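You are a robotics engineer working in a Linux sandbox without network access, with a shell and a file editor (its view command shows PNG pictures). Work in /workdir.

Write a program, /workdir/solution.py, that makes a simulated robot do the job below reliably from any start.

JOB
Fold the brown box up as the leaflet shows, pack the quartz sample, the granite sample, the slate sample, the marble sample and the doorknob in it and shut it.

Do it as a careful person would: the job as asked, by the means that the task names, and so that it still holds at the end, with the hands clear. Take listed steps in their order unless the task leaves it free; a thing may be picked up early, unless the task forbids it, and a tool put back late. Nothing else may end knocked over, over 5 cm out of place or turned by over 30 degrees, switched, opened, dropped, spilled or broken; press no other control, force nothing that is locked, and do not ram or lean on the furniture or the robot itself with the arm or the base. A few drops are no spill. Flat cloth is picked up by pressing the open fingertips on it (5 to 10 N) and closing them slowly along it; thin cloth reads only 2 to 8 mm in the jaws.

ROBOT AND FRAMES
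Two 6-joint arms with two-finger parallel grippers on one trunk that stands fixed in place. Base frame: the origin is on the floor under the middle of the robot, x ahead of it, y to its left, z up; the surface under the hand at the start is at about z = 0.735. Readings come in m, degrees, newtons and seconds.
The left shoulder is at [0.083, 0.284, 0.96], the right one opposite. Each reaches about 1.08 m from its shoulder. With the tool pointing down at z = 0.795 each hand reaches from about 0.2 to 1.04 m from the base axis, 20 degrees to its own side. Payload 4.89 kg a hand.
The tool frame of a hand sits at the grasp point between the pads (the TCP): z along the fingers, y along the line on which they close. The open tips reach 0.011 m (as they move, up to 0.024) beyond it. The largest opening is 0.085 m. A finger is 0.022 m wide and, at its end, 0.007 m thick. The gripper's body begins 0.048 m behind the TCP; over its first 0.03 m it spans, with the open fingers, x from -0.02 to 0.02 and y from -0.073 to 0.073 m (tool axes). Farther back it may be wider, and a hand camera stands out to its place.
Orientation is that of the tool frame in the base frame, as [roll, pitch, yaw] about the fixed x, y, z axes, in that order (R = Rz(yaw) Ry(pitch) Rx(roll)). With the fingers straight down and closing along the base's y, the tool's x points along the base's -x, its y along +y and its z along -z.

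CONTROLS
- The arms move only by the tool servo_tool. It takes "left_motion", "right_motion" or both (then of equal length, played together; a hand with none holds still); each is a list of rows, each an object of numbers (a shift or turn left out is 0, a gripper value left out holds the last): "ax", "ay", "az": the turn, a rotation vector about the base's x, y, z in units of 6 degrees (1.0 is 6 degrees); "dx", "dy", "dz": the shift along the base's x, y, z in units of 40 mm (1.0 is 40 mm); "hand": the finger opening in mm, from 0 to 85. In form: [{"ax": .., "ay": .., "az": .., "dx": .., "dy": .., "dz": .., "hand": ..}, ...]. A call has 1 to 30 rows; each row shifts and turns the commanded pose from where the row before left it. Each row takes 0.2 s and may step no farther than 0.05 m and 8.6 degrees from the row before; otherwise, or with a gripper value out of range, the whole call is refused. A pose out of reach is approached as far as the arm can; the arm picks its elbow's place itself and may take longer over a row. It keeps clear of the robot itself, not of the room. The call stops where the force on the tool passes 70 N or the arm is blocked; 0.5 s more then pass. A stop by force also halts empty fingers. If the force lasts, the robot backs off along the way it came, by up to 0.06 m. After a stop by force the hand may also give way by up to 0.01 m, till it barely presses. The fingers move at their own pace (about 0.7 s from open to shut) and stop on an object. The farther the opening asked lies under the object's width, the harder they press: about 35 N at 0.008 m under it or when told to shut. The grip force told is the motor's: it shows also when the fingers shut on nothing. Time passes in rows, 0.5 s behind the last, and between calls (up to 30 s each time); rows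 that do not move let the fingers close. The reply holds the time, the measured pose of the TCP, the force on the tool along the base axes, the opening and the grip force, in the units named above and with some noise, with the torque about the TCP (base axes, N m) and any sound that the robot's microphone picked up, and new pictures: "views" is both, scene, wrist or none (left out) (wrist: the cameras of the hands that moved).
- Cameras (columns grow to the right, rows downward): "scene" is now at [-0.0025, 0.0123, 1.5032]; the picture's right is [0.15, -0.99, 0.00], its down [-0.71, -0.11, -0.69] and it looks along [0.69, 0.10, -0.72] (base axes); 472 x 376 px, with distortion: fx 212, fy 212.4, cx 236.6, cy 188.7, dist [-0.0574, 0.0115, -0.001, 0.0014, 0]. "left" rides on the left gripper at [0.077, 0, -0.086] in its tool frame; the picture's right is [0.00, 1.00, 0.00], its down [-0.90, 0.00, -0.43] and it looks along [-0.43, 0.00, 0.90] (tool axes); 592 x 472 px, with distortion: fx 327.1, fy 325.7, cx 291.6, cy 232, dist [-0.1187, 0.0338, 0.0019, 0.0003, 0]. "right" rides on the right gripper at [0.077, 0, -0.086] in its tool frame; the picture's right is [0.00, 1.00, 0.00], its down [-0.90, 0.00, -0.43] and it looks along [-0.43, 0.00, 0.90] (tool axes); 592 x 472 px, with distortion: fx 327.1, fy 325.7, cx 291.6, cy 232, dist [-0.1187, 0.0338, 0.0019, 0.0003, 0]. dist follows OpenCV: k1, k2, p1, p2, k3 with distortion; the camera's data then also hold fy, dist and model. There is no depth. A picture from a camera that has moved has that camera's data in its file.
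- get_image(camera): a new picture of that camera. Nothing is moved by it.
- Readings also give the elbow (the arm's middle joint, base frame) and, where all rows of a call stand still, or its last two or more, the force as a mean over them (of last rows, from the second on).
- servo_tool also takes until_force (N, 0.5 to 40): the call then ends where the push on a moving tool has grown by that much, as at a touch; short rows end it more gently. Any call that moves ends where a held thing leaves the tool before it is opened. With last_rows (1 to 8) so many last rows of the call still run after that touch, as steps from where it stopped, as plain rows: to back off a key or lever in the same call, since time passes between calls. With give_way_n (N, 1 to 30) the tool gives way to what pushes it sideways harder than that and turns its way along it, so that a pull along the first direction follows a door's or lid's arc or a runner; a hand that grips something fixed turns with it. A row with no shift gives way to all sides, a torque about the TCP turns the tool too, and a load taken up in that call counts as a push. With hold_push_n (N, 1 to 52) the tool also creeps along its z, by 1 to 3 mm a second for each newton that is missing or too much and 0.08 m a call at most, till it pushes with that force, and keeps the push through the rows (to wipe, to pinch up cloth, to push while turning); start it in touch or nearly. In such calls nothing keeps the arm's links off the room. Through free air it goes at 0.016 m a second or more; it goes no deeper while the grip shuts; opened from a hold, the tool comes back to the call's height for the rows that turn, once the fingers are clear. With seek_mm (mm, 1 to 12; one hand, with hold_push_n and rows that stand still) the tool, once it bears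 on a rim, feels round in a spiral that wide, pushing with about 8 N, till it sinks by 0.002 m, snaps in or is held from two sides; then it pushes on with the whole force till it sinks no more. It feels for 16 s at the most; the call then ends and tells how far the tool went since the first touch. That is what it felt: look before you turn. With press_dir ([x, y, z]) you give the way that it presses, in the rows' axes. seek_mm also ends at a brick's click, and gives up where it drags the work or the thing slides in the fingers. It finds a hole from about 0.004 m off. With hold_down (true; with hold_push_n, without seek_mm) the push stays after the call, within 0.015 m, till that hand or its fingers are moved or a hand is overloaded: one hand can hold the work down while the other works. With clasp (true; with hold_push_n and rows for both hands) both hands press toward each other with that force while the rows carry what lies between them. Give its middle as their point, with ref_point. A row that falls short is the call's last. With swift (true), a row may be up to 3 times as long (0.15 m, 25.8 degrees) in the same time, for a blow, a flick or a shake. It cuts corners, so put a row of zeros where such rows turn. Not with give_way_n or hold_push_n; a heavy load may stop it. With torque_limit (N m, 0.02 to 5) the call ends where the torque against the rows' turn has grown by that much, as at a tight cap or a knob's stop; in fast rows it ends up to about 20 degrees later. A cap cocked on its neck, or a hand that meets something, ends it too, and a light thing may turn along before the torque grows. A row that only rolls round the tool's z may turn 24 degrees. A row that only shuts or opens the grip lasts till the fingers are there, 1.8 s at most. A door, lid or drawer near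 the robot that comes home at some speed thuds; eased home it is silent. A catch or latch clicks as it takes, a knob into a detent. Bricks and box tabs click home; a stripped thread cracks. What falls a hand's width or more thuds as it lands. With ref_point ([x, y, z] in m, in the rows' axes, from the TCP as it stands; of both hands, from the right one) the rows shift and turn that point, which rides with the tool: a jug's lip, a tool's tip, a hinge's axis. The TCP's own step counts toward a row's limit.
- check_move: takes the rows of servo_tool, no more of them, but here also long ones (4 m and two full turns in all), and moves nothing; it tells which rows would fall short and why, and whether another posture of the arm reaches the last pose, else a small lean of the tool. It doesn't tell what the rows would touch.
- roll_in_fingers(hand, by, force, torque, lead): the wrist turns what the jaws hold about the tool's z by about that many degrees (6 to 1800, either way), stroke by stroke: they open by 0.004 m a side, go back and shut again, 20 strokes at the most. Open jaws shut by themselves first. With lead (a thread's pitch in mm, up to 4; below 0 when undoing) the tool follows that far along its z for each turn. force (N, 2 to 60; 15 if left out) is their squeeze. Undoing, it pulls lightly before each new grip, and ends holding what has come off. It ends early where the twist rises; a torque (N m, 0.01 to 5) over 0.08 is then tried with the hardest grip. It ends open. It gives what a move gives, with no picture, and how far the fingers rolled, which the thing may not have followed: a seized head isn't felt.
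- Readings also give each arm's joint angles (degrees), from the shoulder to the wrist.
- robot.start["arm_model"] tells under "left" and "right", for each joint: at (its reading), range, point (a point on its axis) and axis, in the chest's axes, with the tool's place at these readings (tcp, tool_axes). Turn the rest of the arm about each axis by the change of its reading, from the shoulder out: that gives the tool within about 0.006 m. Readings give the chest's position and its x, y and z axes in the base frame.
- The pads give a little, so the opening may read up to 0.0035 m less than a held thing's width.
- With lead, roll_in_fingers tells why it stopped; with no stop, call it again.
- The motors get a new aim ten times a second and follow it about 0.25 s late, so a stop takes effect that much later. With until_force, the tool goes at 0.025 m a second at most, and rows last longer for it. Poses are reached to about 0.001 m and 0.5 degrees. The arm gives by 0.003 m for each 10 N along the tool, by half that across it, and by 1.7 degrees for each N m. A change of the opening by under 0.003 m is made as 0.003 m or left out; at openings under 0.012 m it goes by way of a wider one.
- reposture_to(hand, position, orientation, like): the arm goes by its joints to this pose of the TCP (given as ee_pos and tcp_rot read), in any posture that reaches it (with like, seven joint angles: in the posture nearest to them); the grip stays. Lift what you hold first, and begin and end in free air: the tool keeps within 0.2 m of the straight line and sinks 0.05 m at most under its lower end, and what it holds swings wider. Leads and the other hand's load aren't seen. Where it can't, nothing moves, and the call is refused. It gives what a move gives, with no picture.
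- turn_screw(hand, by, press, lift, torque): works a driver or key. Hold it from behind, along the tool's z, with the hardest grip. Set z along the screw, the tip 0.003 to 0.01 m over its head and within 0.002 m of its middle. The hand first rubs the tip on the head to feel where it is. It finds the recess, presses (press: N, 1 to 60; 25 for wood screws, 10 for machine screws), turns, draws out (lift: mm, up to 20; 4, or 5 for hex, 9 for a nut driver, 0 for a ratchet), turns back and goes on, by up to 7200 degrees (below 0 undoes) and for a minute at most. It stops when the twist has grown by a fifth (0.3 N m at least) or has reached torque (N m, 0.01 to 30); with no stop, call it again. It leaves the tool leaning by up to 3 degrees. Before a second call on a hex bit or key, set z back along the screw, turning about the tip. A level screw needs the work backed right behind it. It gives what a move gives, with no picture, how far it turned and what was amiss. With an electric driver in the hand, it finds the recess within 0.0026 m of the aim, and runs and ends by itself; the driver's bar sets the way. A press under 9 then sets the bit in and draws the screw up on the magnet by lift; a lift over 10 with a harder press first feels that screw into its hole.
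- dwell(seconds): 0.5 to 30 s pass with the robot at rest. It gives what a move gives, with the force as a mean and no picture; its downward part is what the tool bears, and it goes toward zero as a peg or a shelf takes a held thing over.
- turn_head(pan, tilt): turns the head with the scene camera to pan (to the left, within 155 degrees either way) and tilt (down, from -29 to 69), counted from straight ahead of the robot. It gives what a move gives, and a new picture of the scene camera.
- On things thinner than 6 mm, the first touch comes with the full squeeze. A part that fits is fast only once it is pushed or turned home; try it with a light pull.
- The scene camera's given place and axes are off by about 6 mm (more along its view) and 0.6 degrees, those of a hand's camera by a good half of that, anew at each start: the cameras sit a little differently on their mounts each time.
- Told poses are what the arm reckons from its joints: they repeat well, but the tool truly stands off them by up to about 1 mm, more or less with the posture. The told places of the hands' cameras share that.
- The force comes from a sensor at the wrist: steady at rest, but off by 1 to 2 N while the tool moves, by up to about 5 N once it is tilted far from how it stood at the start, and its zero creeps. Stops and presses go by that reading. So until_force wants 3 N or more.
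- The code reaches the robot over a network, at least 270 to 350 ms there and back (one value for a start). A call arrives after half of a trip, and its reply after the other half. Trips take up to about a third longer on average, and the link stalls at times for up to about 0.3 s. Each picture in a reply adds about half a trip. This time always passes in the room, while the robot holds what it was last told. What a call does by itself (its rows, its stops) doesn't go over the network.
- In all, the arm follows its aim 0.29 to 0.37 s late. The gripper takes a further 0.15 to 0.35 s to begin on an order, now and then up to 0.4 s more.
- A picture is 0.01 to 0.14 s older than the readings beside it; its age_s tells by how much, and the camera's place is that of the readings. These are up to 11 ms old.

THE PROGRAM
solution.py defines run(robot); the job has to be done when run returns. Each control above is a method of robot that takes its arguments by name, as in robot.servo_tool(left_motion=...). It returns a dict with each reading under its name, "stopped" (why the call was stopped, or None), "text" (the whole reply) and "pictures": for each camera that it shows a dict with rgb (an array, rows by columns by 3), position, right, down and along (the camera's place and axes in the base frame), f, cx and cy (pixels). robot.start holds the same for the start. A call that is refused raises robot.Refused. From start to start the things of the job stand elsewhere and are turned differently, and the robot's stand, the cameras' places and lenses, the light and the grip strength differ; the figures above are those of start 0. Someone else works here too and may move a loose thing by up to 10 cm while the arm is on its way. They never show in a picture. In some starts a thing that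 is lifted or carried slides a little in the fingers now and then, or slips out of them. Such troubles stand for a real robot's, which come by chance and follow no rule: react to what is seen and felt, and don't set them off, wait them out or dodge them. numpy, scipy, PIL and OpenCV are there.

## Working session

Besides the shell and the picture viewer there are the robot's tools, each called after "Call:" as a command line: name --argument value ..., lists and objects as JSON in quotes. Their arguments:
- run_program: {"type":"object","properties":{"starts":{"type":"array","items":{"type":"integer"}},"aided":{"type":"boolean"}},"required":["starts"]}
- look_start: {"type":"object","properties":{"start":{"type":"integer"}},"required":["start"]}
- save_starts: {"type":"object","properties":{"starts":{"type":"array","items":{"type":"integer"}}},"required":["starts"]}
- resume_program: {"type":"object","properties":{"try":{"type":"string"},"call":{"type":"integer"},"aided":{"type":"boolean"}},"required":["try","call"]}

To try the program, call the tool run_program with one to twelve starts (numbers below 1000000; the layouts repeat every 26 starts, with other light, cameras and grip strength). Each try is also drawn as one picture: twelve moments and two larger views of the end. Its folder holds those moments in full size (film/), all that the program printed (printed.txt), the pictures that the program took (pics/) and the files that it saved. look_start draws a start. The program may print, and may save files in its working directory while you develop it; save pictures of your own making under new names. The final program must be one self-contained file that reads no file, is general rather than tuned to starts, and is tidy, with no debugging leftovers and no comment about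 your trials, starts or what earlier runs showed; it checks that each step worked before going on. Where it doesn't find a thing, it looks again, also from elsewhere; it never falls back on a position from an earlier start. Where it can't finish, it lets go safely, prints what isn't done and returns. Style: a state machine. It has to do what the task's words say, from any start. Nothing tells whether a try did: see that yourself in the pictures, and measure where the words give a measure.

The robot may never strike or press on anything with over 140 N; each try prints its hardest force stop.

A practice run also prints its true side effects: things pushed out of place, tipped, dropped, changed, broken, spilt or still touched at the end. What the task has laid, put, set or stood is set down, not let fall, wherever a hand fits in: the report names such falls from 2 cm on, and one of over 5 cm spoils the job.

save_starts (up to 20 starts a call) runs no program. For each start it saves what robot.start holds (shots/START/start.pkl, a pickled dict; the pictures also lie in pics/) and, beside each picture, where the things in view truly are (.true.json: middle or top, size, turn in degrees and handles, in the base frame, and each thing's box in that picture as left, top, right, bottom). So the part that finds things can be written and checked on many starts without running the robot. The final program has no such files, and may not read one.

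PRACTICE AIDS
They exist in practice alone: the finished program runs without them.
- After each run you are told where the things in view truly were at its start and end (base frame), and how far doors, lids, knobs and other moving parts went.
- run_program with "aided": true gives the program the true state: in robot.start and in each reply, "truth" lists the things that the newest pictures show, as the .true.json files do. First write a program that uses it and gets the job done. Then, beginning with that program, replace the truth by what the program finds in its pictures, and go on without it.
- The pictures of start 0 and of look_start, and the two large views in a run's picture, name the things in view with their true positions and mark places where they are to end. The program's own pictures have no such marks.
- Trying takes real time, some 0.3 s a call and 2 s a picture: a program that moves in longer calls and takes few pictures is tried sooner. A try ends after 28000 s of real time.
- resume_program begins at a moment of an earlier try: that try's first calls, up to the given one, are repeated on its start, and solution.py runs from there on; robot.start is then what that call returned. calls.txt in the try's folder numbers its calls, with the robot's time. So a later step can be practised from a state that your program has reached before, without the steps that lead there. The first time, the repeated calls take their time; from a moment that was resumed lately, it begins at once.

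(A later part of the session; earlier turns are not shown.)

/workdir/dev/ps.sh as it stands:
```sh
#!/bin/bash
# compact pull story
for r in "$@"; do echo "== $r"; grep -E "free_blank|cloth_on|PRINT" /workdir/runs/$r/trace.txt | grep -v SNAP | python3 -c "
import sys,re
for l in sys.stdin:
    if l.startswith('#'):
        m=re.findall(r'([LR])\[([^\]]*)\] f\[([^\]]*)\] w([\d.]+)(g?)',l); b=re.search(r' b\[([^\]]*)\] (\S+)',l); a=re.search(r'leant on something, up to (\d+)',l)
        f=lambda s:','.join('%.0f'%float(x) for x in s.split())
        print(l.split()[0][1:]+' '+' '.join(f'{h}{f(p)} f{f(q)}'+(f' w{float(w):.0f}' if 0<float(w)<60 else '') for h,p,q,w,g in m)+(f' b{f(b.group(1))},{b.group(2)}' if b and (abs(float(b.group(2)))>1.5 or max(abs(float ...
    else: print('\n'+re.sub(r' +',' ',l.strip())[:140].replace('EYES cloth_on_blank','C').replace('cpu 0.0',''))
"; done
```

Call:
run_program --starts '[36,48,50,76,74,20,23,25]' --aided true

```text
start 36: the program ran to its end; ended at 246 s after 103 calls; force stops 2, the hardest at 70 N; side effects: child tee was pushed out of place; sample box is still touched; child tee is still touched; picture: runs/047_start36/film.png
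truly, at the start (base frame, m): brown box middle [0.869, 0.236, 0.738], turned -5.0 degrees; quartz sample middle [0.77, -0.091, 0.753], turned -90.0 degrees; brown box inside top [0.869, 0.237, 0.74], turned -5.0 degrees; granite sample middle [0.77, -0.023, 0.753], turned -90.0 degrees; slate sample middle [0.856, -0.091, 0.753], turned -90.0 degrees; marble sample middle [0.856, -0.023, 0.753], turned -90.0 degrees; doorknob middle [0.932, -0.057, 0.754], turned -90.0 degrees; brown box left side middle [0.768, 0.245, 0.737], turned to 0.2 degrees (shut 90.0, open 0.0); brown box left back ear middle [0.779, 0.35, 0.738], turned to -0.0 degrees (shut 90.0, open 0.0); brown box left front ear middle [0.759, 0.138, 0.737], turned to 0.5 degrees (shut 90.0, open 0.0); brown box left lid wing middle [0.798, 0.453, 0.737], turned to 0.0 degrees (shut 90.0, open 0.0); brown box back wall middle [0.879, 0.341, 0.739], turned to -0.7 degrees (shut 90.0, open 0.0); blue swatch board middle [0.85, -0.057, 0.739], turned -90.0 degrees; brown box front wall middle [0.859, 0.13, 0.738], turned to 0.3 degrees (shut 90.0, open 0.0); brown box lid middle [0.888, 0.441, 0.738], turned to -0.3 degrees (shut 90.0, open 0.0); brown box wall top middle [0.856, 0.103, 0.737], turned to 0.0 degrees (shut 90.0, open 0.0)
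truly, at the end (base frame, m): brown box middle [0.909, 0.258, 0.736], turned -5.0 degrees; quartz sample middle [0.77, -0.091, 0.753], turned -90.0 degrees; brown box inside top [0.909, 0.26, 0.738], turned -5.0 degrees; granite sample middle [0.77, -0.023, 0.753], turned -90.0 degrees; marble sample middle [0.856, -0.023, 0.753], turned -90.0 degrees; doorknob middle [0.932, -0.057, 0.754], turned -90.0 degrees; small blue t-shirt middle [1.151, 0.37, 0.759], its own corners (two of the hem, then the upper outer ends) [[1.03, 0.334, 0.742], [1.116, 0.307, 0.737], [1.21, 0.301, 0.737], [1.114, 0.483, 0.736]], the middle of its top edge [1.241, 0.41, 0.753], 23% lying open; brown box left side middle [0.808, 0.266, 0.737], turned to 0.9 degrees (shut 90.0, open 0.0); brown box right back ear middle [1.017, 0.355, 0.741], turned to 5.0 degrees (shut 90.0, open 0.0); brown box front wall middle [0.9, 0.153, 0.737], turned to 0.7 degrees (shut 90.0, open 0.0); brown box left front ear middle [0.8, 0.159, 0.737], turned to 0.4 degrees (shut 90.0, open 0.0); brown box wall top middle [0.898, 0.125, 0.737], turned to 0.0 degrees (shut 90.0, open 0.0); brown box back wall middle [0.917, 0.363, 0.737], turned to 0.1 degrees (shut 90.0, open 0.0); brown box right side middle [1.009, 0.25, 0.738], turned to 4.2 degrees (shut 90.0, open 0.0); brown box left back ear middle [0.817, 0.371, 0.737], turned to 0.5 degrees (shut 90.0, open 0.0); brown box inner wall middle [0.896, 0.098, 0.737], turned to 0.0 degrees (shut 90.0, open 0.0)
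truly, parts that move: brown box left side turns from 90 (shut) to 0 (open) degrees: 0.2 at the start, 0.2 to 0.9 on the way, 0.9 at the end; brown box left back ear turns from 90 (shut) to 0 (open) degrees: -0 at the start, -0 to 0.6 on the way, 0.5 at the end; brown box left front ear turns from 90 (shut) to 0 (open) degrees: 0.5 at the start, 0.4 to 0.5 on the way, 0.4 at the end; brown box left lid wing turns from 90 (shut) to 0 (open) degrees: 0 at the start, 0 to 0.1 on the way, 0.1 at the end; brown box back wall turns from 90 (shut) to 0 (open) degrees: -0.7 at the start, -0.7 to 0.9 on the way, 0.1 at the end; brown box front wall turns from 90 (shut) to 0 (open) degrees: 0.3 at the start, 0.3 to 0.7 on the way, 0.7 at the end; brown box lid turns from 90 (shut) to 0 (open) degrees: -0.3 at the start, -0.3 to 0.7 on the way, -0 at the end; brown box wall top turns from 90 (shut) to 0 (open) degrees: 0 at the start, 0 to 0.1 on the way, 0 at the end
Trouble while trying to free_blank: stopped in row 3 (right hand): the force on the tool passed its limit at 70 N (the readings are from after the stop); the commanded pose is now the measured one
Trouble while trying to free_blank: stopped in row 3 (right hand): the force on the tool passed its limit at 70 N (the readings are from after the stop); the commanded pose is now the measured one
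Trouble while trying to free_blank: out of reach
END t246 n103 fs=4 fbe=5 {'place_blank': 5, 'free_blank': 5}

start 48: the program ran to its end; ended at 268 s after 108 calls; force stops 1, the hardest at 74 N; side effects: child tee was pushed out of place; sample box is still touched; child tee is still touched; picture: runs/047_start48/film.png
truly, at the start (base frame, m): brown box middle [0.815, 0.239, 0.738], turned -11.0 degrees; quartz sample middle [0.715, -0.111, 0.753], turned -84.0 degrees; brown box inside top [0.816, 0.241, 0.74], turned -11.0 degrees; granite sample middle [0.708, -0.044, 0.753], turned -84.0 degrees; slate sample middle [0.801, -0.102, 0.753], turned -84.0 degrees; marble sample middle [0.794, -0.034, 0.753], turned -84.0 degrees; doorknob middle [0.873, -0.06, 0.754], turned -84.0 degrees; brown box left back ear middle [0.737, 0.362, 0.739], turned to -0.0 degrees (shut 90.0, open 0.0); brown box left side middle [0.717, 0.259, 0.737], turned to 0.2 degrees (shut 90.0, open 0.0); blue swatch board middle [0.791, -0.069, 0.739], turned -84.0 degrees; brown box left front ear middle [0.696, 0.154, 0.737], turned to 0.6 degrees (shut 90.0, open 0.0); brown box left lid wing middle [0.768, 0.462, 0.737], turned to -0.0 degrees (shut 90.0, open 0.0); brown box back wall middle [0.836, 0.343, 0.739], turned to -0.9 degrees (shut 90.0, open 0.0); brown box lid middle [0.856, 0.442, 0.738], turned to -0.3 degrees (shut 90.0, open 0.0); brown box front wall middle [0.795, 0.135, 0.737], turned to 0.4 degrees (shut 90.0, open 0.0); brown box wall top middle [0.789, 0.109, 0.737], turned to 0.1 degrees (shut 90.0, open 0.0)
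truly, at the end (base frame, m): brown box middle [0.824, 0.268, 0.736], turned -4.0 degrees; quartz sample middle [0.715, -0.111, 0.753], turned -84.0 degrees; brown box inside top [0.824, 0.269, 0.738], turned -4.0 degrees; granite sample middle [0.708, -0.044, 0.753], turned -84.0 degrees; marble sample middle [0.794, -0.034, 0.753], turned -84.0 degrees; doorknob middle [0.873, -0.06, 0.754], turned -84.0 degrees; brown box left side middle [0.724, 0.274, 0.739], turned to 4.9 degrees (shut 90.0, open 0.0); small blue t-shirt middle [1.047, 0.395, 0.753], its own corners (two of the hem, then the upper outer ends) [[0.955, 0.361, 0.737], [0.989, 0.322, 0.736], [1.166, 0.393, 0.736], [0.989, 0.5, 0.745]], the middle of its top edge [1.108, 0.502, 0.747], 29% lying open; brown box right back ear middle [0.931, 0.366, 0.739], turned to 2.3 degrees (shut 90.0, open 0.0); brown box front wall middle [0.817, 0.162, 0.737], turned to 0.3 degrees (shut 90.0, open 0.0); brown box right side middle [0.925, 0.261, 0.738], turned to 3.0 degrees (shut 90.0, open 0.0); brown box left front ear middle [0.717, 0.167, 0.739], turned to 1.0 degrees (shut 90.0, open 0.0); brown box wall top middle [0.816, 0.135, 0.737], turned to 0.6 degrees (shut 90.0, open 0.0); brown box back wall middle [0.831, 0.373, 0.736], turned to 0.0 degrees (shut 90.0, open 0.0); brown box left back ear middle [0.731, 0.379, 0.739], turned to 0.7 degrees (shut 90.0, open 0.0); brown box inner wall middle [0.814, 0.108, 0.738], turned to 0.7 degrees (shut 90.0, open 0.0)
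truly, parts that move: brown box left back ear turns from 90 (shut) to 0 (open) degrees: -0 at the start, -0 to 0.7 on the way, 0.7 at the end; brown box left side turns from 90 (shut) to 0 (open) degrees: 0.2 at the start, 0.2 to 17.9 on the way, 4.9 at the end; brown box left front ear turns from 90 (shut) to 0 (open) degrees: 0.6 at the start, 0.4 to 1.4 on the way, 1 at the end; brown box left lid wing turns from 90 (shut) to 0 (open) degrees: -0 at the start, -0 to -0 on the way, 0 at the end; brown box back wall turns from 90 (shut) to 0 (open) degrees: -0.9 at the start, -0.9 to 2.1 on the way, 0 at the end; brown box lid turns from 90 (shut) to 0 (open) degrees: -0.3 at the start, -1.3 to 0.7 on the way, 0.1 at the end; brown box front wall turns from 90 (shut) to 0 (open) degrees: 0.4 at the start, 0.1 to 1.7 on the way, 0.3 at the end; brown box wall top turns from 90 (shut) to 0 (open) degrees: 0.1 at the start, 0.1 to 1.4 on the way, 0.6 at the end
Trouble while trying to free_blank: stopped in row 3 (right hand): the force on the tool passed its limit at 74 N (the readings are from after the stop); the commanded pose is now the measured one
END t268 n108 ns=5 {'place_blank': 6, 'free_blank': 6}

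start 50: the program ran to its end; ended at 269 s after 119 calls; force stops 1, the hardest at 76 N; side effects: child tee was pushed out of place; sample box is still touched; child tee is still touched; picture: runs/047_start50/film.png
truly, at the start (base frame, m): brown box middle [0.698, 0.205, 0.737], turned -31.0 degrees; quartz sample middle [0.647, -0.171, 0.753], turned -82.0 degrees; brown box inside top [0.698, 0.206, 0.738], turned -31.0 degrees; granite sample middle [0.637, -0.104, 0.753], turned -82.0 degrees; slate sample middle [0.732, -0.159, 0.753], turned -82.0 degrees; marble sample middle [0.722, -0.091, 0.753], turned -82.0 degrees; doorknob middle [0.802, -0.114, 0.754], turned -82.0 degrees; brown box left side middle [0.611, 0.256, 0.737], turned to 0.1 degrees (shut 90.0, open 0.0); brown box left back ear middle [0.665, 0.346, 0.737], turned to 0.0 degrees (shut 90.0, open 0.0); brown box back wall middle [0.751, 0.296, 0.737], turned to 0.5 degrees (shut 90.0, open 0.0); blue swatch board middle [0.721, -0.126, 0.739], turned -82.0 degrees; brown box left front ear middle [0.556, 0.163, 0.737], turned to 0.0 degrees (shut 90.0, open 0.0); brown box left lid wing middle [0.726, 0.431, 0.738], turned to -0.0 degrees (shut 90.0, open 0.0); brown box front wall middle [0.644, 0.114, 0.737], turned to -0.0 degrees (shut 90.0, open 0.0); brown box lid middle [0.802, 0.382, 0.738], turned to 0.4 degrees (shut 90.0, open 0.0); brown box wall top middle [0.63, 0.09, 0.737], turned to 0.0 degrees (shut 90.0, open 0.0)
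truly, at the end (base frame, m): brown box middle [0.71, 0.258, 0.736], turned -27.0 degrees; brown box inside top [0.711, 0.26, 0.738], turned -27.0 degrees; granite sample middle [0.637, -0.104, 0.753], turned -82.0 degrees; slate sample middle [0.732, -0.159, 0.753], turned -82.0 degrees; marble sample middle [0.722, -0.091, 0.753], turned -82.0 degrees; doorknob middle [0.802, -0.114, 0.754], turned -82.0 degrees; small blue t-shirt middle [0.962, 0.41, 0.756], its own corners (two of the hem, then the upper outer ends) [[0.876, 0.325, 0.737], [0.945, 0.34, 0.737], [1.02, 0.315, 0.737], [0.908, 0.503, 0.739]], the middle of its top edge [1.064, 0.429, 0.741], 25% lying open; brown box left side middle [0.62, 0.304, 0.737], turned to 0.7 degrees (shut 90.0, open 0.0); brown box right lid wing middle [0.885, 0.405, 0.738], turned to -1.4 degrees (shut 90.0, open 0.0); brown box front wall middle [0.663, 0.164, 0.737], turned to 0.6 degrees (shut 90.0, open 0.0); brown box left front ear middle [0.572, 0.207, 0.737], turned to 0.7 degrees (shut 90.0, open 0.0); brown box lid flap middle [0.846, 0.528, 0.74], turned to 0.0 degrees (shut 90.0, open 0.0); brown box wall top middle [0.651, 0.139, 0.737], turned to 0.2 degrees (shut 90.0, open 0.0); brown box right side middle [0.8, 0.213, 0.737], turned to 0.3 degrees (shut 90.0, open 0.0); brown box inner wall middle [0.639, 0.115, 0.737], turned to -0.0 degrees (shut 90.0, open 0.0); brown box lid middle [0.803, 0.443, 0.739], turned to -1.1 degrees (shut 90.0, open 0.0)
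truly, parts that move: brown box left side turns from 90 (shut) to 0 (open) degrees: 0.1 at the start, 0.1 to 0.7 on the way, 0.7 at the end; brown box left back ear turns from 90 (shut) to 0 (open) degrees: 0 at the start, 0 to 0.2 on the way, 0.2 at the end; brown box back wall turns from 90 (shut) to 0 (open) degrees: 0.5 at the start, -0 to 2.2 on the way, 1.1 at the end; brown box left front ear turns from 90 (shut) to 0 (open) degrees: 0 at the start, 0 to 0.7 on the way, 0.7 at the end; brown box left lid wing turns from 90 (shut) to 0 (open) degrees: -0 at the start, -0 to 0.2 on the way, 0.1 at the end; brown box front wall turns from 90 (shut) to 0 (open) degrees: -0 at the start, -0 to 0.9 on the way, 0.6 at the end; brown box lid turns from 90 (shut) to 0 (open) degrees: 0.4 at the start, -4 to 1.2 on the way, -1.1 at the end; brown box wall top turns from 90 (shut) to 0 (open) degrees: 0 at the start, 0 to 0.4 on the way, 0.2 at the end
Trouble while trying to free_blank: stopped in row 3 (right hand): the force on the tool passed its limit at 76 N (the readings are from after the stop); the commanded pose is now the measured one
END t268 n119  {'place_blank': 6, 'free_blank': 6}

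start 76: the program ran to its end; ended at 312 s after 121 calls; force stops 1, the hardest at 103 N; side effects: child tee was pushed out of place; sample box is still touched; picture: runs/047_start76/film.png
truly, at the start (base frame, m): brown box middle [0.698, 0.205, 0.737], turned -31.0 degrees; quartz sample middle [0.647, -0.171, 0.753], turned -82.0 degrees; brown box inside top [0.698, 0.206, 0.738], turned -31.0 degrees; granite sample middle [0.637, -0.103, 0.753], turned -82.0 degrees; slate sample middle [0.732, -0.159, 0.753], turned -82.0 degrees; marble sample middle [0.722, -0.091, 0.753], turned -82.0 degrees; doorknob middle [0.802, -0.114, 0.754], turned -82.0 degrees; brown box left side middle [0.611, 0.256, 0.737], turned to 0.1 degrees (shut 90.0, open 0.0); brown box left back ear middle [0.665, 0.346, 0.737], turned to 0.0 degrees (shut 90.0, open 0.0); brown box back wall middle [0.751, 0.296, 0.737], turned to 0.5 degrees (shut 90.0, open 0.0); blue swatch board middle [0.721, -0.126, 0.739], turned -82.0 degrees; brown box left front ear middle [0.556, 0.163, 0.737], turned to 0.0 degrees (shut 90.0, open 0.0); brown box left lid wing middle [0.726, 0.431, 0.738], turned to -0.0 degrees (shut 90.0, open 0.0); brown box front wall middle [0.644, 0.114, 0.737], turned to -0.0 degrees (shut 90.0, open 0.0); brown box lid middle [0.802, 0.382, 0.738], turned to 0.4 degrees (shut 90.0, open 0.0); brown box wall top middle [0.63, 0.09, 0.737], turned to 0.0 degrees (shut 90.0, open 0.0)
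truly, at the end (base frame, m): brown box middle [0.721, 0.263, 0.736], turned -35.0 degrees; brown box inside top [0.722, 0.264, 0.738], turned -35.0 degrees; granite sample middle [0.637, -0.103, 0.753], turned -82.0 degrees; slate sample middle [0.732, -0.159, 0.753], turned -82.0 degrees; marble sample middle [0.722, -0.091, 0.753], turned -82.0 degrees; doorknob middle [0.802, -0.114, 0.754], turned -82.0 degrees; brown box left side middle [0.638, 0.32, 0.737], turned to 0.6 degrees (shut 90.0, open 0.0); brown box front wall middle [0.661, 0.176, 0.737], turned to 0.4 degrees (shut 90.0, open 0.0); brown box left front ear middle [0.577, 0.232, 0.737], turned to 0.9 degrees (shut 90.0, open 0.0); brown box wall top middle [0.645, 0.154, 0.737], turned to 0.2 degrees (shut 90.0, open 0.0); brown box back wall middle [0.781, 0.35, 0.736], turned to 0.0 degrees (shut 90.0, open 0.0); brown box right side middle [0.804, 0.206, 0.737], turned to 0.7 degrees (shut 90.0, open 0.0); brown box inner wall middle [0.63, 0.131, 0.737], turned to 0.0 degrees (shut 90.0, open 0.0); brown box left back ear middle [0.698, 0.407, 0.737], turned to 0.2 degrees (shut 90.0, open 0.0); brown box right front ear middle [0.743, 0.118, 0.737], turned to 0.9 degrees (shut 90.0, open 0.0); small blue t-shirt middle [1.014, 0.369, 0.754], its own corners (two of the hem, then the upper outer ends) [[0.892, 0.329, 0.738], [0.979, 0.278, 0.737], [1.089, 0.248, 0.739], [0.978, 0.513, 0.744]], the middle of its top edge [1.116, 0.358, 0.742], 35% lying open
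truly, parts that move: brown box left side turns from 90 (shut) to 0 (open) degrees: 0.1 at the start, 0.1 to 0.7 on the way, 0.6 at the end; brown box left back ear turns from 90 (shut) to 0 (open) degrees: 0 at the start, 0 to 0.3 on the way, 0.2 at the end; brown box back wall turns from 90 (shut) to 0 (open) degrees: 0.5 at the start, -0.2 to 4 on the way, 0 at the end; brown box left front ear turns from 90 (shut) to 0 (open) degrees: 0 at the start, 0 to 3.3 on the way, 0.9 at the end; brown box left lid wing turns from 90 (shut) to 0 (open) degrees: -0 at the start, -0 to 0.4 on the way, 0.4 at the end; brown box front wall turns from 90 (shut) to 0 (open) degrees: -0 at the start, -0 to 3.6 on the way, 0.4 at the end; brown box lid turns from 90 (shut) to 0 (open) degrees: 0.4 at the start, -2 to 4.8 on the way, 0.2 at the end; brown box wall top turns from 90 (shut) to 0 (open) degrees: 0 at the start, 0 to 0.2 on the way, 0.2 at the end
Trouble while trying to free_blank: stopped in row 3 (right hand): the force on the tool passed its limit at 103 N (the readings are from after the stop); the commanded pose is now the measured one
END t312 n121  {'place_blank': 8, 'free_blank': 7}

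start 74: the program ran to its end; ended at 255 s after 105 calls; force stops 1, the hardest at 70 N; side effects: child tee was pushed out of place; sample box front is still touched; sample box lid is still touched; picture: runs/047_start74/film.png
truly, at the start (base frame, m): brown box middle [0.815, 0.239, 0.738], turned -11.0 degrees; quartz sample middle [0.715, -0.111, 0.753], turned -84.0 degrees; brown box inside top [0.816, 0.241, 0.74], turned -11.0 degrees; granite sample middle [0.708, -0.044, 0.753], turned -84.0 degrees; slate sample middle [0.801, -0.102, 0.753], turned -84.0 degrees; marble sample middle [0.794, -0.034, 0.753], turned -84.0 degrees; doorknob middle [0.873, -0.06, 0.754], turned -84.0 degrees; brown box left back ear middle [0.737, 0.362, 0.739], turned to -0.0 degrees (shut 90.0, open 0.0); brown box left lid wing middle [0.768, 0.462, 0.737], turned to -0.0 degrees (shut 90.0, open 0.0); brown box left side middle [0.717, 0.259, 0.737], turned to 0.2 degrees (shut 90.0, open 0.0); brown box back wall middle [0.836, 0.343, 0.739], turned to -0.9 degrees (shut 90.0, open 0.0); brown box lid middle [0.856, 0.442, 0.738], turned to -0.3 degrees (shut 90.0, open 0.0); brown box left front ear middle [0.696, 0.154, 0.737], turned to 0.6 degrees (shut 90.0, open 0.0); brown box lid flap middle [0.875, 0.536, 0.737], turned to 0.1 degrees (shut 90.0, open 0.0); blue swatch board middle [0.791, -0.069, 0.739], turned -84.0 degrees; brown box right back ear middle [0.935, 0.323, 0.74], turned to -0.4 degrees (shut 90.0, open 0.0)
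truly, at the end (base frame, m): brown box middle [0.841, 0.267, 0.74], turned 4.0 degrees; quartz sample middle [0.715, -0.111, 0.753], turned -84.0 degrees; brown box inside top [0.841, 0.269, 0.741], turned 4.0 degrees; granite sample middle [0.708, -0.044, 0.753], turned -84.0 degrees; slate sample middle [0.801, -0.102, 0.753], turned -84.0 degrees; marble sample middle [0.794, -0.034, 0.753], turned -84.0 degrees; doorknob middle [0.873, -0.06, 0.754], turned -84.0 degrees; brown box lid middle [0.827, 0.473, 0.741], turned to -1.2 degrees (shut 90.0, open 0.0); brown box front wall middle [0.849, 0.161, 0.737], turned to 1.5 degrees (shut 90.0, open 0.0); brown box wall top middle [0.851, 0.134, 0.737], turned to 0.6 degrees (shut 90.0, open 0.0); brown box inner wall middle [0.853, 0.107, 0.738], turned to 0.2 degrees (shut 90.0, open 0.0); brown box right lid wing middle [0.917, 0.482, 0.741], turned to 0.0 degrees (shut 90.0, open 0.0); brown box left lid wing middle [0.736, 0.469, 0.74], turned to 0.6 degrees (shut 90.0, open 0.0); brown box back wall middle [0.834, 0.372, 0.742], turned to -1.7 degrees (shut 90.0, open 0.0); brown box lid flap middle [0.82, 0.568, 0.739], turned to 0.2 degrees (shut 90.0, open 0.0); brown box right front ear middle [0.949, 0.167, 0.739], turned to 1.3 degrees (shut 90.0, open 0.0)
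truly, parts that move: brown box left back ear turns from 90 (shut) to 0 (open) degrees: -0 at the start, -0 to 0.4 on the way, 0.3 at the end; brown box left lid wing turns from 90 (shut) to 0 (open) degrees: -0 at the start, -0 to 0.6 on the way, 0.6 at the end; brown box left side turns from 90 (shut) to 0 (open) degrees: 0.2 at the start, 0.2 to 1.3 on the way, 1.2 at the end; brown box back wall turns from 90 (shut) to 0 (open) degrees: -0.9 at the start, -1.7 to 1.6 on the way, -1.7 at the end; brown box lid turns from 90 (shut) to 0 (open) degrees: -0.3 at the start, -1.2 to 0.9 on the way, -1.2 at the end; brown box left front ear turns from 90 (shut) to 0 (open) degrees: 0.6 at the start, 0.4 to 0.6 on the way, 0.4 at the end; brown box lid flap turns from 90 (shut) to 0 (open) degrees: 0.1 at the start, 0 to 0.2 on the way, 0.2 at the end; brown box right back ear turns from 90 (shut) to 0 (open) degrees: -0.4 at the start, -0.7 to 2.9 on the way, 0.5 at the end
Trouble while trying to free_blank: stopped in row 3 (right hand): the force on the tool passed its limit at 70 N (the readings are from after the stop); the commanded pose is now the measured one
END t255 n105  {'place_blank': 6, 'free_blank': 6}

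start 20: the program ran to its end; ended at 845 s after 360 calls; force stops 0; side effects: none; picture: runs/047_start20/film.png
truly, at the start (base frame, m): brown box middle [0.786, 0.23, 0.736], turned -5.0 degrees; quartz sample middle [0.755, -0.157, 0.753], turned -88.0 degrees; brown box inside top [0.786, 0.231, 0.738], turned -5.0 degrees; granite sample middle [0.752, -0.089, 0.753], turned -88.0 degrees; slate sample middle [0.841, -0.154, 0.753], turned -88.0 degrees; marble sample middle [0.838, -0.086, 0.753], turned -88.0 degrees; doorknob middle [0.915, -0.117, 0.754], turned -88.0 degrees; brown box left side middle [0.686, 0.239, 0.736], turned to -0.0 degrees (shut 90.0, open 0.0); brown box left front ear middle [0.676, 0.132, 0.736], turned to -0.0 degrees (shut 90.0, open 0.0); brown box left back ear middle [0.695, 0.344, 0.736], turned to 0.0 degrees (shut 90.0, open 0.0); brown box front wall middle [0.776, 0.124, 0.736], turned to -0.0 degrees (shut 90.0, open 0.0); brown box wall top middle [0.774, 0.097, 0.736], turned to -0.0 degrees (shut 90.0, open 0.0); brown box back wall middle [0.795, 0.335, 0.736], turned to -0.0 degrees (shut 90.0, open 0.0); brown box inner wall middle [0.771, 0.07, 0.736], turned to 0.0 degrees (shut 90.0, open 0.0); brown box left lid wing middle [0.715, 0.446, 0.736], turned to 0.0 degrees (shut 90.0, open 0.0); blue swatch board middle [0.833, -0.12, 0.739], turned -88.0 degrees
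truly, at the end (base frame, m): brown box middle [0.741, 0.065, 0.736], turned -2.0 degrees; brown box inside top [0.741, 0.066, 0.738], turned -2.0 degrees; slate sample middle [0.708, 0.082, 0.748], turned -92.0 degrees; marble sample middle [0.774, 0.078, 0.748], turned -92.0 degrees; doorknob middle [0.742, 0.12, 0.749], turned 24.0 degrees; brown box lid middle [0.741, 0.072, 0.783], turned to 93.4 degrees (shut 90.0, open 0.0); brown box wall top middle [0.739, -0.014, 0.785], turned to 78.9 degrees (shut 90.0, open 0.0); brown box lid flap middle [0.739, -0.005, 0.763], turned to 86.3 degrees (shut 90.0, open 0.0); brown box inner wall middle [0.739, -0.01, 0.762], turned to 100.1 degrees (shut 90.0, open 0.0); brown box front wall middle [0.739, -0.017, 0.761], turned to 89.5 degrees (shut 90.0, open 0.0); brown box right lid wing middle [0.812, 0.067, 0.765], turned to 95.2 degrees (shut 90.0, open 0.0); brown box right front ear middle [0.787, -0.015, 0.761], turned to 89.6 degrees (shut 90.0, open 0.0); brown box right side middle [0.818, 0.063, 0.761], turned to 89.4 degrees (shut 90.0, open 0.0); brown box left front ear middle [0.692, -0.012, 0.761], turned to 89.6 degrees (shut 90.0, open 0.0); brown box left lid wing middle [0.672, 0.071, 0.765], turned to 98.4 degrees (shut 90.0, open 0.0); brown box left side middle [0.664, 0.067, 0.761], turned to 89.4 degrees (shut 90.0, open 0.0)
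truly, parts that move: brown box left side turns from 90 (shut) to 0 (open) degrees: -0 at the start, -0 to 152.4 on the way, 89.4 at the end; brown box left front ear turns from 90 (shut) to 0 (open) degrees: -0 at the start, -50.8 to 154.4 on the way, 89.6 at the end; brown box left back ear turns from 90 (shut) to 0 (open) degrees: 0 at the start, -50.7 to 172 on the way, 89.4 at the end; brown box front wall turns from 90 (shut) to 0 (open) degrees: -0 at the start, -0 to 91.3 on the way, 89.5 at the end; brown box wall top turns from 90 (shut) to 0 (open) degrees: -0 at the start, -0 to 80.7 on the way, 78.9 at the end; brown box back wall turns from 90 (shut) to 0 (open) degrees: -0 at the start, -0.2 to 90.5 on the way, 87.5 at the end; brown box inner wall turns from 90 (shut) to 0 (open) degrees: 0 at the start, 0 to 117.9 on the way, 100.1 at the end; brown box left lid wing turns from 90 (shut) to 0 (open) degrees: 0 at the start, 0 to 172 on the way, 98.4 at the end
The thing has slipped out of the fingers.
The thing has slipped out of the fingers.
The thing has slipped out of the fingers.
The thing has slipped out of the fingers.
The box is folded, packed and shut.
END t844 n360 fs=89 nfe=90 ffe=90 fw=95 fl=86 F=90 T=79 I=100 lid=93 {'pack': 10}

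start 23: the program ran to its end; ended at 757 s after 319 calls; force stops 0; side effects: none; picture: runs/047_start23/film.png
truly, at the start (base frame, m): brown box middle [0.797, 0.237, 0.736], turned 9.0 degrees; quartz sample middle [0.746, -0.109, 0.753], turned -83.0 degrees; brown box inside top [0.797, 0.239, 0.738], turned 9.0 degrees; granite sample middle [0.738, -0.041, 0.753], turned -83.0 degrees; slate sample middle [0.831, -0.098, 0.753], turned -83.0 degrees; marble sample middle [0.823, -0.031, 0.753], turned -83.0 degrees; doorknob middle [0.902, -0.056, 0.754], turned -83.0 degrees; brown box left side middle [0.698, 0.222, 0.736], turned to -0.0 degrees (shut 90.0, open 0.0); brown box left front ear middle [0.714, 0.116, 0.736], turned to -0.0 degrees (shut 90.0, open 0.0); brown box left back ear middle [0.681, 0.326, 0.736], turned to 0.0 degrees (shut 90.0, open 0.0); brown box front wall middle [0.813, 0.133, 0.736], turned to -0.0 degrees (shut 90.0, open 0.0); brown box back wall middle [0.781, 0.342, 0.736], turned to -0.0 degrees (shut 90.0, open 0.0); brown box left lid wing middle [0.675, 0.43, 0.736], turned to 0.0 degrees (shut 90.0, open 0.0); brown box wall top middle [0.818, 0.106, 0.736], turned to -0.0 degrees (shut 90.0, open 0.0); brown box inner wall middle [0.822, 0.079, 0.736], turned to 0.0 degrees (shut 90.0, open 0.0); blue swatch board middle [0.821, -0.065, 0.739], turned -83.0 degrees
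truly, at the end (base frame, m): brown box middle [0.742, 0.127, 0.736], turned 0.0 degrees; brown box inside top [0.742, 0.128, 0.738], turned 0.0 degrees; slate sample middle [0.707, 0.141, 0.748], turned -89.0 degrees; marble sample middle [0.773, 0.142, 0.748], turned -88.0 degrees; doorknob middle [0.741, 0.175, 0.749], turned 88.0 degrees; brown box wall top middle [0.742, 0.048, 0.785], turned to 78.8 degrees (shut 90.0, open 0.0); brown box lid middle [0.742, 0.132, 0.783], turned to 91.5 degrees (shut 90.0, open 0.0); brown box lid flap middle [0.742, 0.056, 0.762], turned to 88.7 degrees (shut 90.0, open 0.0); brown box inner wall middle [0.742, 0.052, 0.762], turned to 100.1 degrees (shut 90.0, open 0.0); brown box front wall middle [0.742, 0.045, 0.761], turned to 89.5 degrees (shut 90.0, open 0.0); brown box right lid wing middle [0.812, 0.13, 0.765], turned to 96.4 degrees (shut 90.0, open 0.0); brown box right front ear middle [0.79, 0.048, 0.761], turned to 89.6 degrees (shut 90.0, open 0.0); brown box right side middle [0.819, 0.127, 0.761], turned to 89.3 degrees (shut 90.0, open 0.0); brown box left front ear middle [0.695, 0.048, 0.761], turned to 89.6 degrees (shut 90.0, open 0.0); brown box left lid wing middle [0.672, 0.129, 0.765], turned to 98.6 degrees (shut 90.0, open 0.0); brown box left side middle [0.665, 0.126, 0.761], turned to 89.3 degrees (shut 90.0, open 0.0)
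truly, parts that move: brown box left side turns from 90 (shut) to 0 (open) degrees: -0 at the start, -0 to 152.7 on the way, 89.3 at the end; brown box left front ear turns from 90 (shut) to 0 (open) degrees: -0 at the start, -51.9 to 153.1 on the way, 89.6 at the end; brown box left back ear turns from 90 (shut) to 0 (open) degrees: 0 at the start, -51.9 to 171.3 on the way, 89.5 at the end; brown box front wall turns from 90 (shut) to 0 (open) degrees: -0 at the start, -0 to 91.2 on the way, 89.5 at the end; brown box back wall turns from 90 (shut) to 0 (open) degrees: -0 at the start, -0 to 90.5 on the way, 89.6 at the end; brown box left lid wing turns from 90 (shut) to 0 (open) degrees: 0 at the start, 0 to 172 on the way, 98.6 at the end; brown box wall top turns from 90 (shut) to 0 (open) degrees: -0 at the start, -0 to 80.7 on the way, 78.8 at the end; brown box inner wall turns from 90 (shut) to 0 (open) degrees: 0 at the start, 0 to 113.7 on the way, 100.1 at the end
The thing has slipped out of the fingers.
The thing has slipped out of the fingers.
The box is folded, packed and shut.
END t756 n319 fs=89 nfe=90 ffe=90 fw=96 fl=89 F=90 T=79 I=100 lid=92 {'raise_front': 2, 'pack': 8}

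start 25: the program ran to its end; ended at 726 s after 294 calls; force stops 0; side effects: none; picture: runs/047_start25/film.png
truly, at the start (base frame, m): brown box middle [0.818, 0.257, 0.736], turned -2.0 degrees; quartz sample middle [0.77, -0.091, 0.753], turned -90.0 degrees; brown box inside top [0.818, 0.259, 0.738], turned -2.0 degrees; granite sample middle [0.77, -0.023, 0.753], turned -90.0 degrees; slate sample middle [0.856, -0.091, 0.753], turned -90.0 degrees; marble sample middle [0.856, -0.023, 0.753], turned -90.0 degrees; doorknob middle [0.932, -0.057, 0.754], turned -90.0 degrees; brown box left back ear middle [0.721, 0.366, 0.736], turned to 0.0 degrees (shut 90.0, open 0.0); brown box left lid wing middle [0.735, 0.469, 0.736], turned to 0.0 degrees (shut 90.0, open 0.0); brown box left side middle [0.717, 0.261, 0.736], turned to -0.0 degrees (shut 90.0, open 0.0); brown box back wall middle [0.822, 0.363, 0.736], turned to -0.0 degrees (shut 90.0, open 0.0); brown box lid middle [0.825, 0.463, 0.736], turned to 0.0 degrees (shut 90.0, open 0.0); brown box lid flap middle [0.828, 0.559, 0.736], turned to 0.0 degrees (shut 90.0, open 0.0); brown box left front ear middle [0.714, 0.153, 0.736], turned to -0.0 degrees (shut 90.0, open 0.0); brown box right back ear middle [0.922, 0.359, 0.736], turned to 0.0 degrees (shut 90.0, open 0.0); brown box right lid wing middle [0.916, 0.463, 0.736], turned to 0.0 degrees (shut 90.0, open 0.0)
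truly, at the end (base frame, m): brown box middle [0.74, 0.129, 0.736], turned -1.0 degrees; brown box inside top [0.74, 0.131, 0.738], turned -1.0 degrees; slate sample middle [0.707, 0.145, 0.748], turned -92.0 degrees; marble sample middle [0.773, 0.143, 0.748], turned -92.0 degrees; doorknob middle [0.742, 0.182, 0.749], turned -163.0 degrees; brown box lid middle [0.74, 0.136, 0.785], turned to 92.2 degrees (shut 90.0, open 0.0); brown box wall top middle [0.738, 0.051, 0.785], turned to 78.3 degrees (shut 90.0, open 0.0); brown box lid flap middle [0.738, 0.059, 0.766], turned to 87.3 degrees (shut 90.0, open 0.0); brown box inner wall middle [0.738, 0.054, 0.762], turned to 100.7 degrees (shut 90.0, open 0.0); brown box right lid wing middle [0.81, 0.131, 0.767], turned to 95.6 degrees (shut 90.0, open 0.0); brown box front wall middle [0.738, 0.047, 0.761], turned to 89.5 degrees (shut 90.0, open 0.0); brown box right front ear middle [0.785, 0.05, 0.761], turned to 89.6 degrees (shut 90.0, open 0.0); brown box right side middle [0.816, 0.127, 0.761], turned to 89.3 degrees (shut 90.0, open 0.0); brown box left front ear middle [0.69, 0.052, 0.761], turned to 89.6 degrees (shut 90.0, open 0.0); brown box left lid wing middle [0.67, 0.135, 0.767], turned to 98.5 degrees (shut 90.0, open 0.0); brown box left side middle [0.663, 0.131, 0.761], turned to 89.3 degrees (shut 90.0, open 0.0)
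truly, parts that move: brown box left back ear turns from 90 (shut) to 0 (open) degrees: 0 at the start, -47.8 to 172 on the way, 89.4 at the end; brown box left lid wing turns from 90 (shut) to 0 (open) degrees: 0 at the start, 0 to 172 on the way, 98.5 at the end; brown box left side turns from 90 (shut) to 0 (open) degrees: -0 at the start, -0 to 151.5 on the way, 89.3 at the end; brown box back wall turns from 90 (shut) to 0 (open) degrees: -0 at the start, -0.3 to 90.6 on the way, 87.4 at the end; brown box lid turns from 90 (shut) to 0 (open) degrees: 0 at the start, -1 to 92.2 on the way, 92.2 at the end; brown box lid flap turns from 90 (shut) to 0 (open) degrees: 0 at the start, 0 to 124.4 on the way, 87.3 at the end; brown box left front ear turns from 90 (shut) to 0 (open) degrees: -0 at the start, -47.8 to 153.2 on the way, 89.6 at the end; brown box right back ear turns from 90 (shut) to 0 (open) degrees: 0 at the start, -58.4 to 171.1 on the way, 89.4 at the end
The thing has slipped out of the fingers.
The thing has slipped out of the fingers.
The box is folded, packed and shut.
END t726 n294 fs=89 nfe=90 ffe=90 fw=96 fl=87 F=90 T=78 I=101 lid=92 {'pack': 8}
```

```bash
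cd /workdir; sort -k2 -n /tmp/mem.log | tail -1; dev/ps.sh 047_start50 047_start36 | sed -e 's/L[0-9,-]*,\(13[01]\|6[01]\|5[0-9]\|1[01][0-9]\) f[0-9,-]*[^;]*; //g' | cut -c1-800
```

```text
23:56:03 1470
== 047_start50

C ['1 d48 [ 67.2 228.4] [103.2 271. ]'] [] 
11 L102,271,129 f0,-1,0; 12 R-25,-7,9 f2,1,1; 13 R-25,-7,8 f-2,-10,44; 14 15 L103,271,9 f-1,-0,3; 16 L103,271,7 f-2,-2,8 b0,6,0.2; 17 L105,270,8 f-1,-3,8 w7 b1,6,0.2; 18 L101,284,12 f-1,-3,0 w2 b1,6,0.1; 19 L98,294,15 f-2,-7,-0 w3 b1,6,0.1; 20 L99,308,15 f-3,-10,-0 w3 b3,14,0.6; 21 L100,319,14 f-6,-20,-0 w3 b3,15,0.9; 22 L101,329,15 f-5,-17,-0 w3 b4,16,1.0; 23 L102,334,14 f-7,-23,-1 w3 b4,16,0.9; 24 L103,339,13 f-10,-29,-1 w4 b4,18,1.2; 25 L105,345,12 f-11,-33,-0 w5 b4,20,1.0; 26 L103,282,20 f-0,-0,0 w2 b4,20,1.0; 27 L102,283,25 f0,-0,1 w60 b5,20,1.1; 28 
C ['1 d30 [ 79. 244.2] [115. 271.]', '-1 d2 [114. 131.3] [150. 137.]'] [] 
34 L10,206,7 f-0,-2,2 R10,-104,7 f0,-0,3 b-0,8,0.3; 35 L-24,205,4 f4,-2,10 R-23,-105,6 f5,-1,9 b-31,8,0.8; 36 L3,204,75 f-0,-0,-0 b-3,8,0.9; 37 R3,-105,75 f1,1,0 b-3,8,0.6; 
C ['1 d30 [ 78.4 243.8] [114.4 279. ]'] [] 
42 43 R-25,-8,9 f1,-0,1 b-0,7,0.2; 44 R-24,-8,8 f-1,-11,45 b-0,7,0.3; 45 46 L114,280,11 f-0,-0,3 b-0,7,0.3; 47 L114,279,10 f0,-1,7 b-0,7,0.3; 48 L116,279,8 f-1,-4,8 w5 b-0,8,0.5; 49 L128,283,10 f-4,-3,1 w6 b0,8,0.4; 50 L135,285,10 f-5,-3,1 w6 b0,8,-0.0; 51 L142,288,11 f-5,-3,0 w5 b0,8,0.0; 52 L150,291,12 f-6,-4,1 w6 b0,8,0.1; 53 L159,293,14 f-1,-1,0 w2 b1,8,0.0; 54 L172,297,16 f-4,-3,0 w2 b1,8,-0.2; 55 L177,299,16 f-6,-4,0 w2 b1,8,-0.2; 56 L154,290,20 f1,-1,0 w2 b1,8,-0.3; 57 L152,290,25 f0,-1,0 b1,8,-0.4; 58 
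C ['1 d30 [ 77.7 244.2] [113.7 273. ]'] [] 
64 65 R-26,-7,10 f0,0,2 b-1,8,0.2; 66 R-26,-7,8 f-1,-11,44 b-1,8,0.2; 67 68 L114,273,9 f-1,-1,2 b-2,8,0.2; 69 L114,274,8 f-1,-2,7 b-2,8,0.2; 70 L115,271,8 f-2,-8,8 w8 b-1,8,0.5; 71 L108,283,12 f2,-6,2 w7 b-1,8,0.4; 72 L100,295,14 f0,-9,0 w8 b-2,10,1.7; 73 L99,297,14 f1,-9,0 w8 b-2,11,2.0; 74 L98,311,14 f-6,-11,0 w8 b-3,12,2.3; 75 L100,322,13 f-7,-21,-0 w8 b-1,13,1.8; 76 L102,329,12 f0,-0,1 w6 b10,50,2.0; 
PRINT Trouble while trying to free_blank: stopped in row 3 (right hand): the force on the tool passed its limit at 76 N (the readings are fr
77 L102,329,8 f0,-1,2 w6 b9,48,2.1; 78 L101,328,8 f0,-0,1 w16 b8,45,2.0; 79 
C ['1 d24 [ 70. 253.7] [106. 295.]', '-1 d3 [114. 130.] [150. 143.]'] [] 
85 86 R-25,-6,9 f1,0,2 b-0,8,0.5; 87 R-25,-7,8 f-2,-11,44 b-0,8,0.5; 88 89 L107,295,10 f-0,-0,3 b-0,8,0.2; 90 L107,295,9 f1,-2,8 b-0,8,0.2; 91 L108,294,6 f-1,-3,8 w9 b-0,8,0.3; 92 L104,305,10 f-1,-6,0 w9 b-0,8,0.3; 93 L98,316,14 f-2,-13,-1 w8 b-0,10,0.8; 94 L99,326,12 f-6,-24,-1 w10 b0,13,1.6; 95 L101,333,12 f-7,-26,-2 w12 b1,15,1.9; 96 L101,341,12 f-7,-27,-2 w12 b1,15,1.9; 97 L103,349,13 f-7,-27,-1 w10 b1,16,2.0; 98 L104,354,13 f-8,-30,-2 w11 b1,16,2.0; 99 L107,365,14 f-6,-21,-0 w9 b1,16,2.1; 100 L110,369,13 f-9,-28,-0 w10 b1,16,2.1; 101 L114,384,16 f-3,-11,0 w5 b1,16,1.9; 102 L120,394,14 f-6,-20,0 w7 b1,16,1.9; 103 L123,399,14 f-8,-25,0 w8 b1,16,1.9; 104 L124,402,14 f-9,-25,0 w8 b1,16,1.9; 105 L106,306,20 f-0,-1,-0 w2 b1,16,1.9; 106 L104,307,25 f-0,-1,-0 w60 b1,16,1.9; 107 
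C ['1 d28 [ 75. 247.4] [111. 297.]'] [] 
113 114 R-25,-8,10 f0,-0,1 b-0,7,0.2; 115 R-25,-8,8 f-2,-10,44 b-0,7,0.3; 116 117 L112,297,12 f-0,-0,3 b-0,7,0.2; 118 L112,297,9 f-0,-1,7 b-0,7,0.2; 119 L114,297,6 f-1,-3,9 w8 b-0,7,0.2; 
PRINT END t268 n119 {'place_blank': 6, 'free_blank': 6}
== 047_start36

C ['1 d30 [ 85.2 195. ] [121.2 201. ]', '-1 d30 [97.3 92.7] [133.3 87. ]'] [[1.066, 0.355, 0.768]] 
7 8 R-25,-8,10 f-0,-1,2; 9 R-25,-8,8 f-11,-9,44; 10 11 L122,201,9 f-0,0,1; 12 L122,201,8 f-1,-1,7; 13 L124,198,8 f-2,-6,8 w5; 14 L138,206,9 f-1,0,1 w4; 15 L152,212,10 f-1,-0,0 w4; 16 L166,217,13 f-1,-0,-0 w4; 17 L179,222,14 f-1,0,-1 w4; 18 L160,214,18 f0,0,-0 w4; 19 L158,215,23 f0,0,-0; 20 
C ['-1 d28 [99.3 93.4] [135.3 87. ]'] [[1.077, 0.363, 0.764]] 
25 26 R-26,-8,10 f-1,-1,2; 27 R-25,-8,8 f-11,-9,43 b2,1,2.0; 28 29 L136,87,9 f-0,1,2 b2,1,1.9; 30 L136,86,8 f1,0,7 b2,1,1.9; 31 L139,84,5 f-1,-4,8 w8 b3,2,2.0; 32 L147,86,6 f-15,-11,4 w8 b4,3,2.4; 33 L153,88,6 f-16,-12,0 w8 b5,4,2.8; 34 L160,90,7 f-19,-13,-0 w8 b6,5,2.8; 35 L168,95,8 f0,2,2 w7 b13,12,3.3; 
PRINT Trouble while trying to free_blank: stopped in row 3 (right hand): the force on the tool passed its limit at 70 N (the readings are fr
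36 L168,94,7 f0,1,2 w7 b13,12,3.1; 37 L166,93,7 f-1,0,2 w17 b13,11,2.5; 38 
C ['1 d2 [112. 216.] [148. 223.]', '-1 d27 [101.5 81.1] [137.5 83. ]'] [[1.083, 0.359, 0.762]] 
43 44 R-25,-7,9 f0,-1,2; 45 R-25,-8,8 f-11,-10,43; 46 47 L138,82,10 f-0,0,2; 48 L138,83,9 f-1,0,7; 49 L140,80,6 f-3,-6,9 w8; 50 L149,82,7 f-17,-12,2 w8; 51 L155,85,7 f0,0,3 w7 b12,6,1.5; 
PRINT Trouble while trying to free_blank: stopped in row 3 (right hand): the force on the tool passed its limit at 70 N (the readings are fr
52 L154,85,6 f-0,0,2 w7 b12,6,1.4; 53 L154,85,6 f-1,0,2 w17 b12,6,1.3; 54 
C ['1 d8 [107.5 208.5] [143.5 211. ]', '-1 d26 [102.9 70.4] [138.9 75. ]'] [[1.089, 0.356, 0.759]] 
59 60 R-25,-8,10 f-0,-1,1; 61 R-24,-7,8 f-12,-10,43; 62 63 L139,75,13 f-0,0,2; 64 L139,75,12 f1,0,8; 65 L142,74,10 f1,-1,7 w9; 66 L151,76,10 f-14,-8,4 w9 b6,0,-0.1; 67 L157,77,11 f-17,-9,3 w9 b9,1,-0.4; 68 L164,78,11 f-23,-12,3 w9 b10,2,-0.4; 69 L171,81,11 f-22,-13,1 w10 b10,2,-0.4; 70 L178,84,12 f-25,-11,-0 w9 b10,2,-0.4; 71 L186,87,13 f-22,-13,-1 w9 b10,2,-0.4; 72 L193,90,14 f-22,-11,-2 w8 b10,2,-0.3; 73 L201,94,15 f-21,-11,-2 w8 b10,2,-0.5; 74 L209,96,16 f-22,-10,-2 w8 b10,2,-0.5; 75 L215,100,18 f-22,-11,-3 w8 b11,2,-0.5; 76 L215,100,18 f-22,-11,-2 w8 b11,2,-0.5 OOR; 77 L216,102,19 f-22,-11,-3 w8 b11,2,-0.5 OOR; 78 L218,103,20 f-22,-11,-4 w8 b11,2,-0.5 OOR; 79 L218,103,20 f-22,-12,-4 w8 b11,2,-0.5 OOR; 
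PRINT Trouble while trying to free_blank: out of reach
80 L217,100,15 f-14,-6,2 w8 b11,2,-0.7; 81 L216,100,16 f-2,-1,1 w18 b11,2,-0.7; 82 
C ['-1 d20 [107.5 86. ] [143.5 87. ]'] [] 
87 88 R-25,-8,10 f-1,-2,0; 89 R-24,-7,8 f-15,-12,42 b2,-4,-2.4; 90 91 L144,87,9 f-1,1,2 b3,-4,-2.1; 92 L144,87,8 f-0,-1,8 b3,-4,-2.2; 93 L145,84,4 f-8,-4,8 w7 b6,3,1.6; 94 L157,86,5 f-11,-12,-0 w7 b7,3,1.7; 95 L164,89,6 f-11,-12,-2 w7 b7,3,1.7; 96 L171,92,8 f-13,-10,-1 w8 b7,4,1.7; 97 L179,97,10 f-12,-6,-1 w7 b7,4,1.7; 98 L185,100,11 f-14,-7,-2 w6 b7,4,1.7; 99 L194,104,13 f-11,-4,-2 w6 b7,4,1.7; 100 L208,109,16 f-13,-5,-2 w6 b7,4,1.6; 101 L208,109,16 f-13,-5,-2 w6 b7,4,1.6 OOR; 102 L209,110,18 f-11,-5,-2 w6 b7,4,1.6 OOR; 103 L209,111,18 f-12,-5,-2 w6 b7,4,1.6 OOR; 
PRINT END t246 n103 fs=4 fbe=5 {'place_blank': 5, 'free_blank': 5}
```

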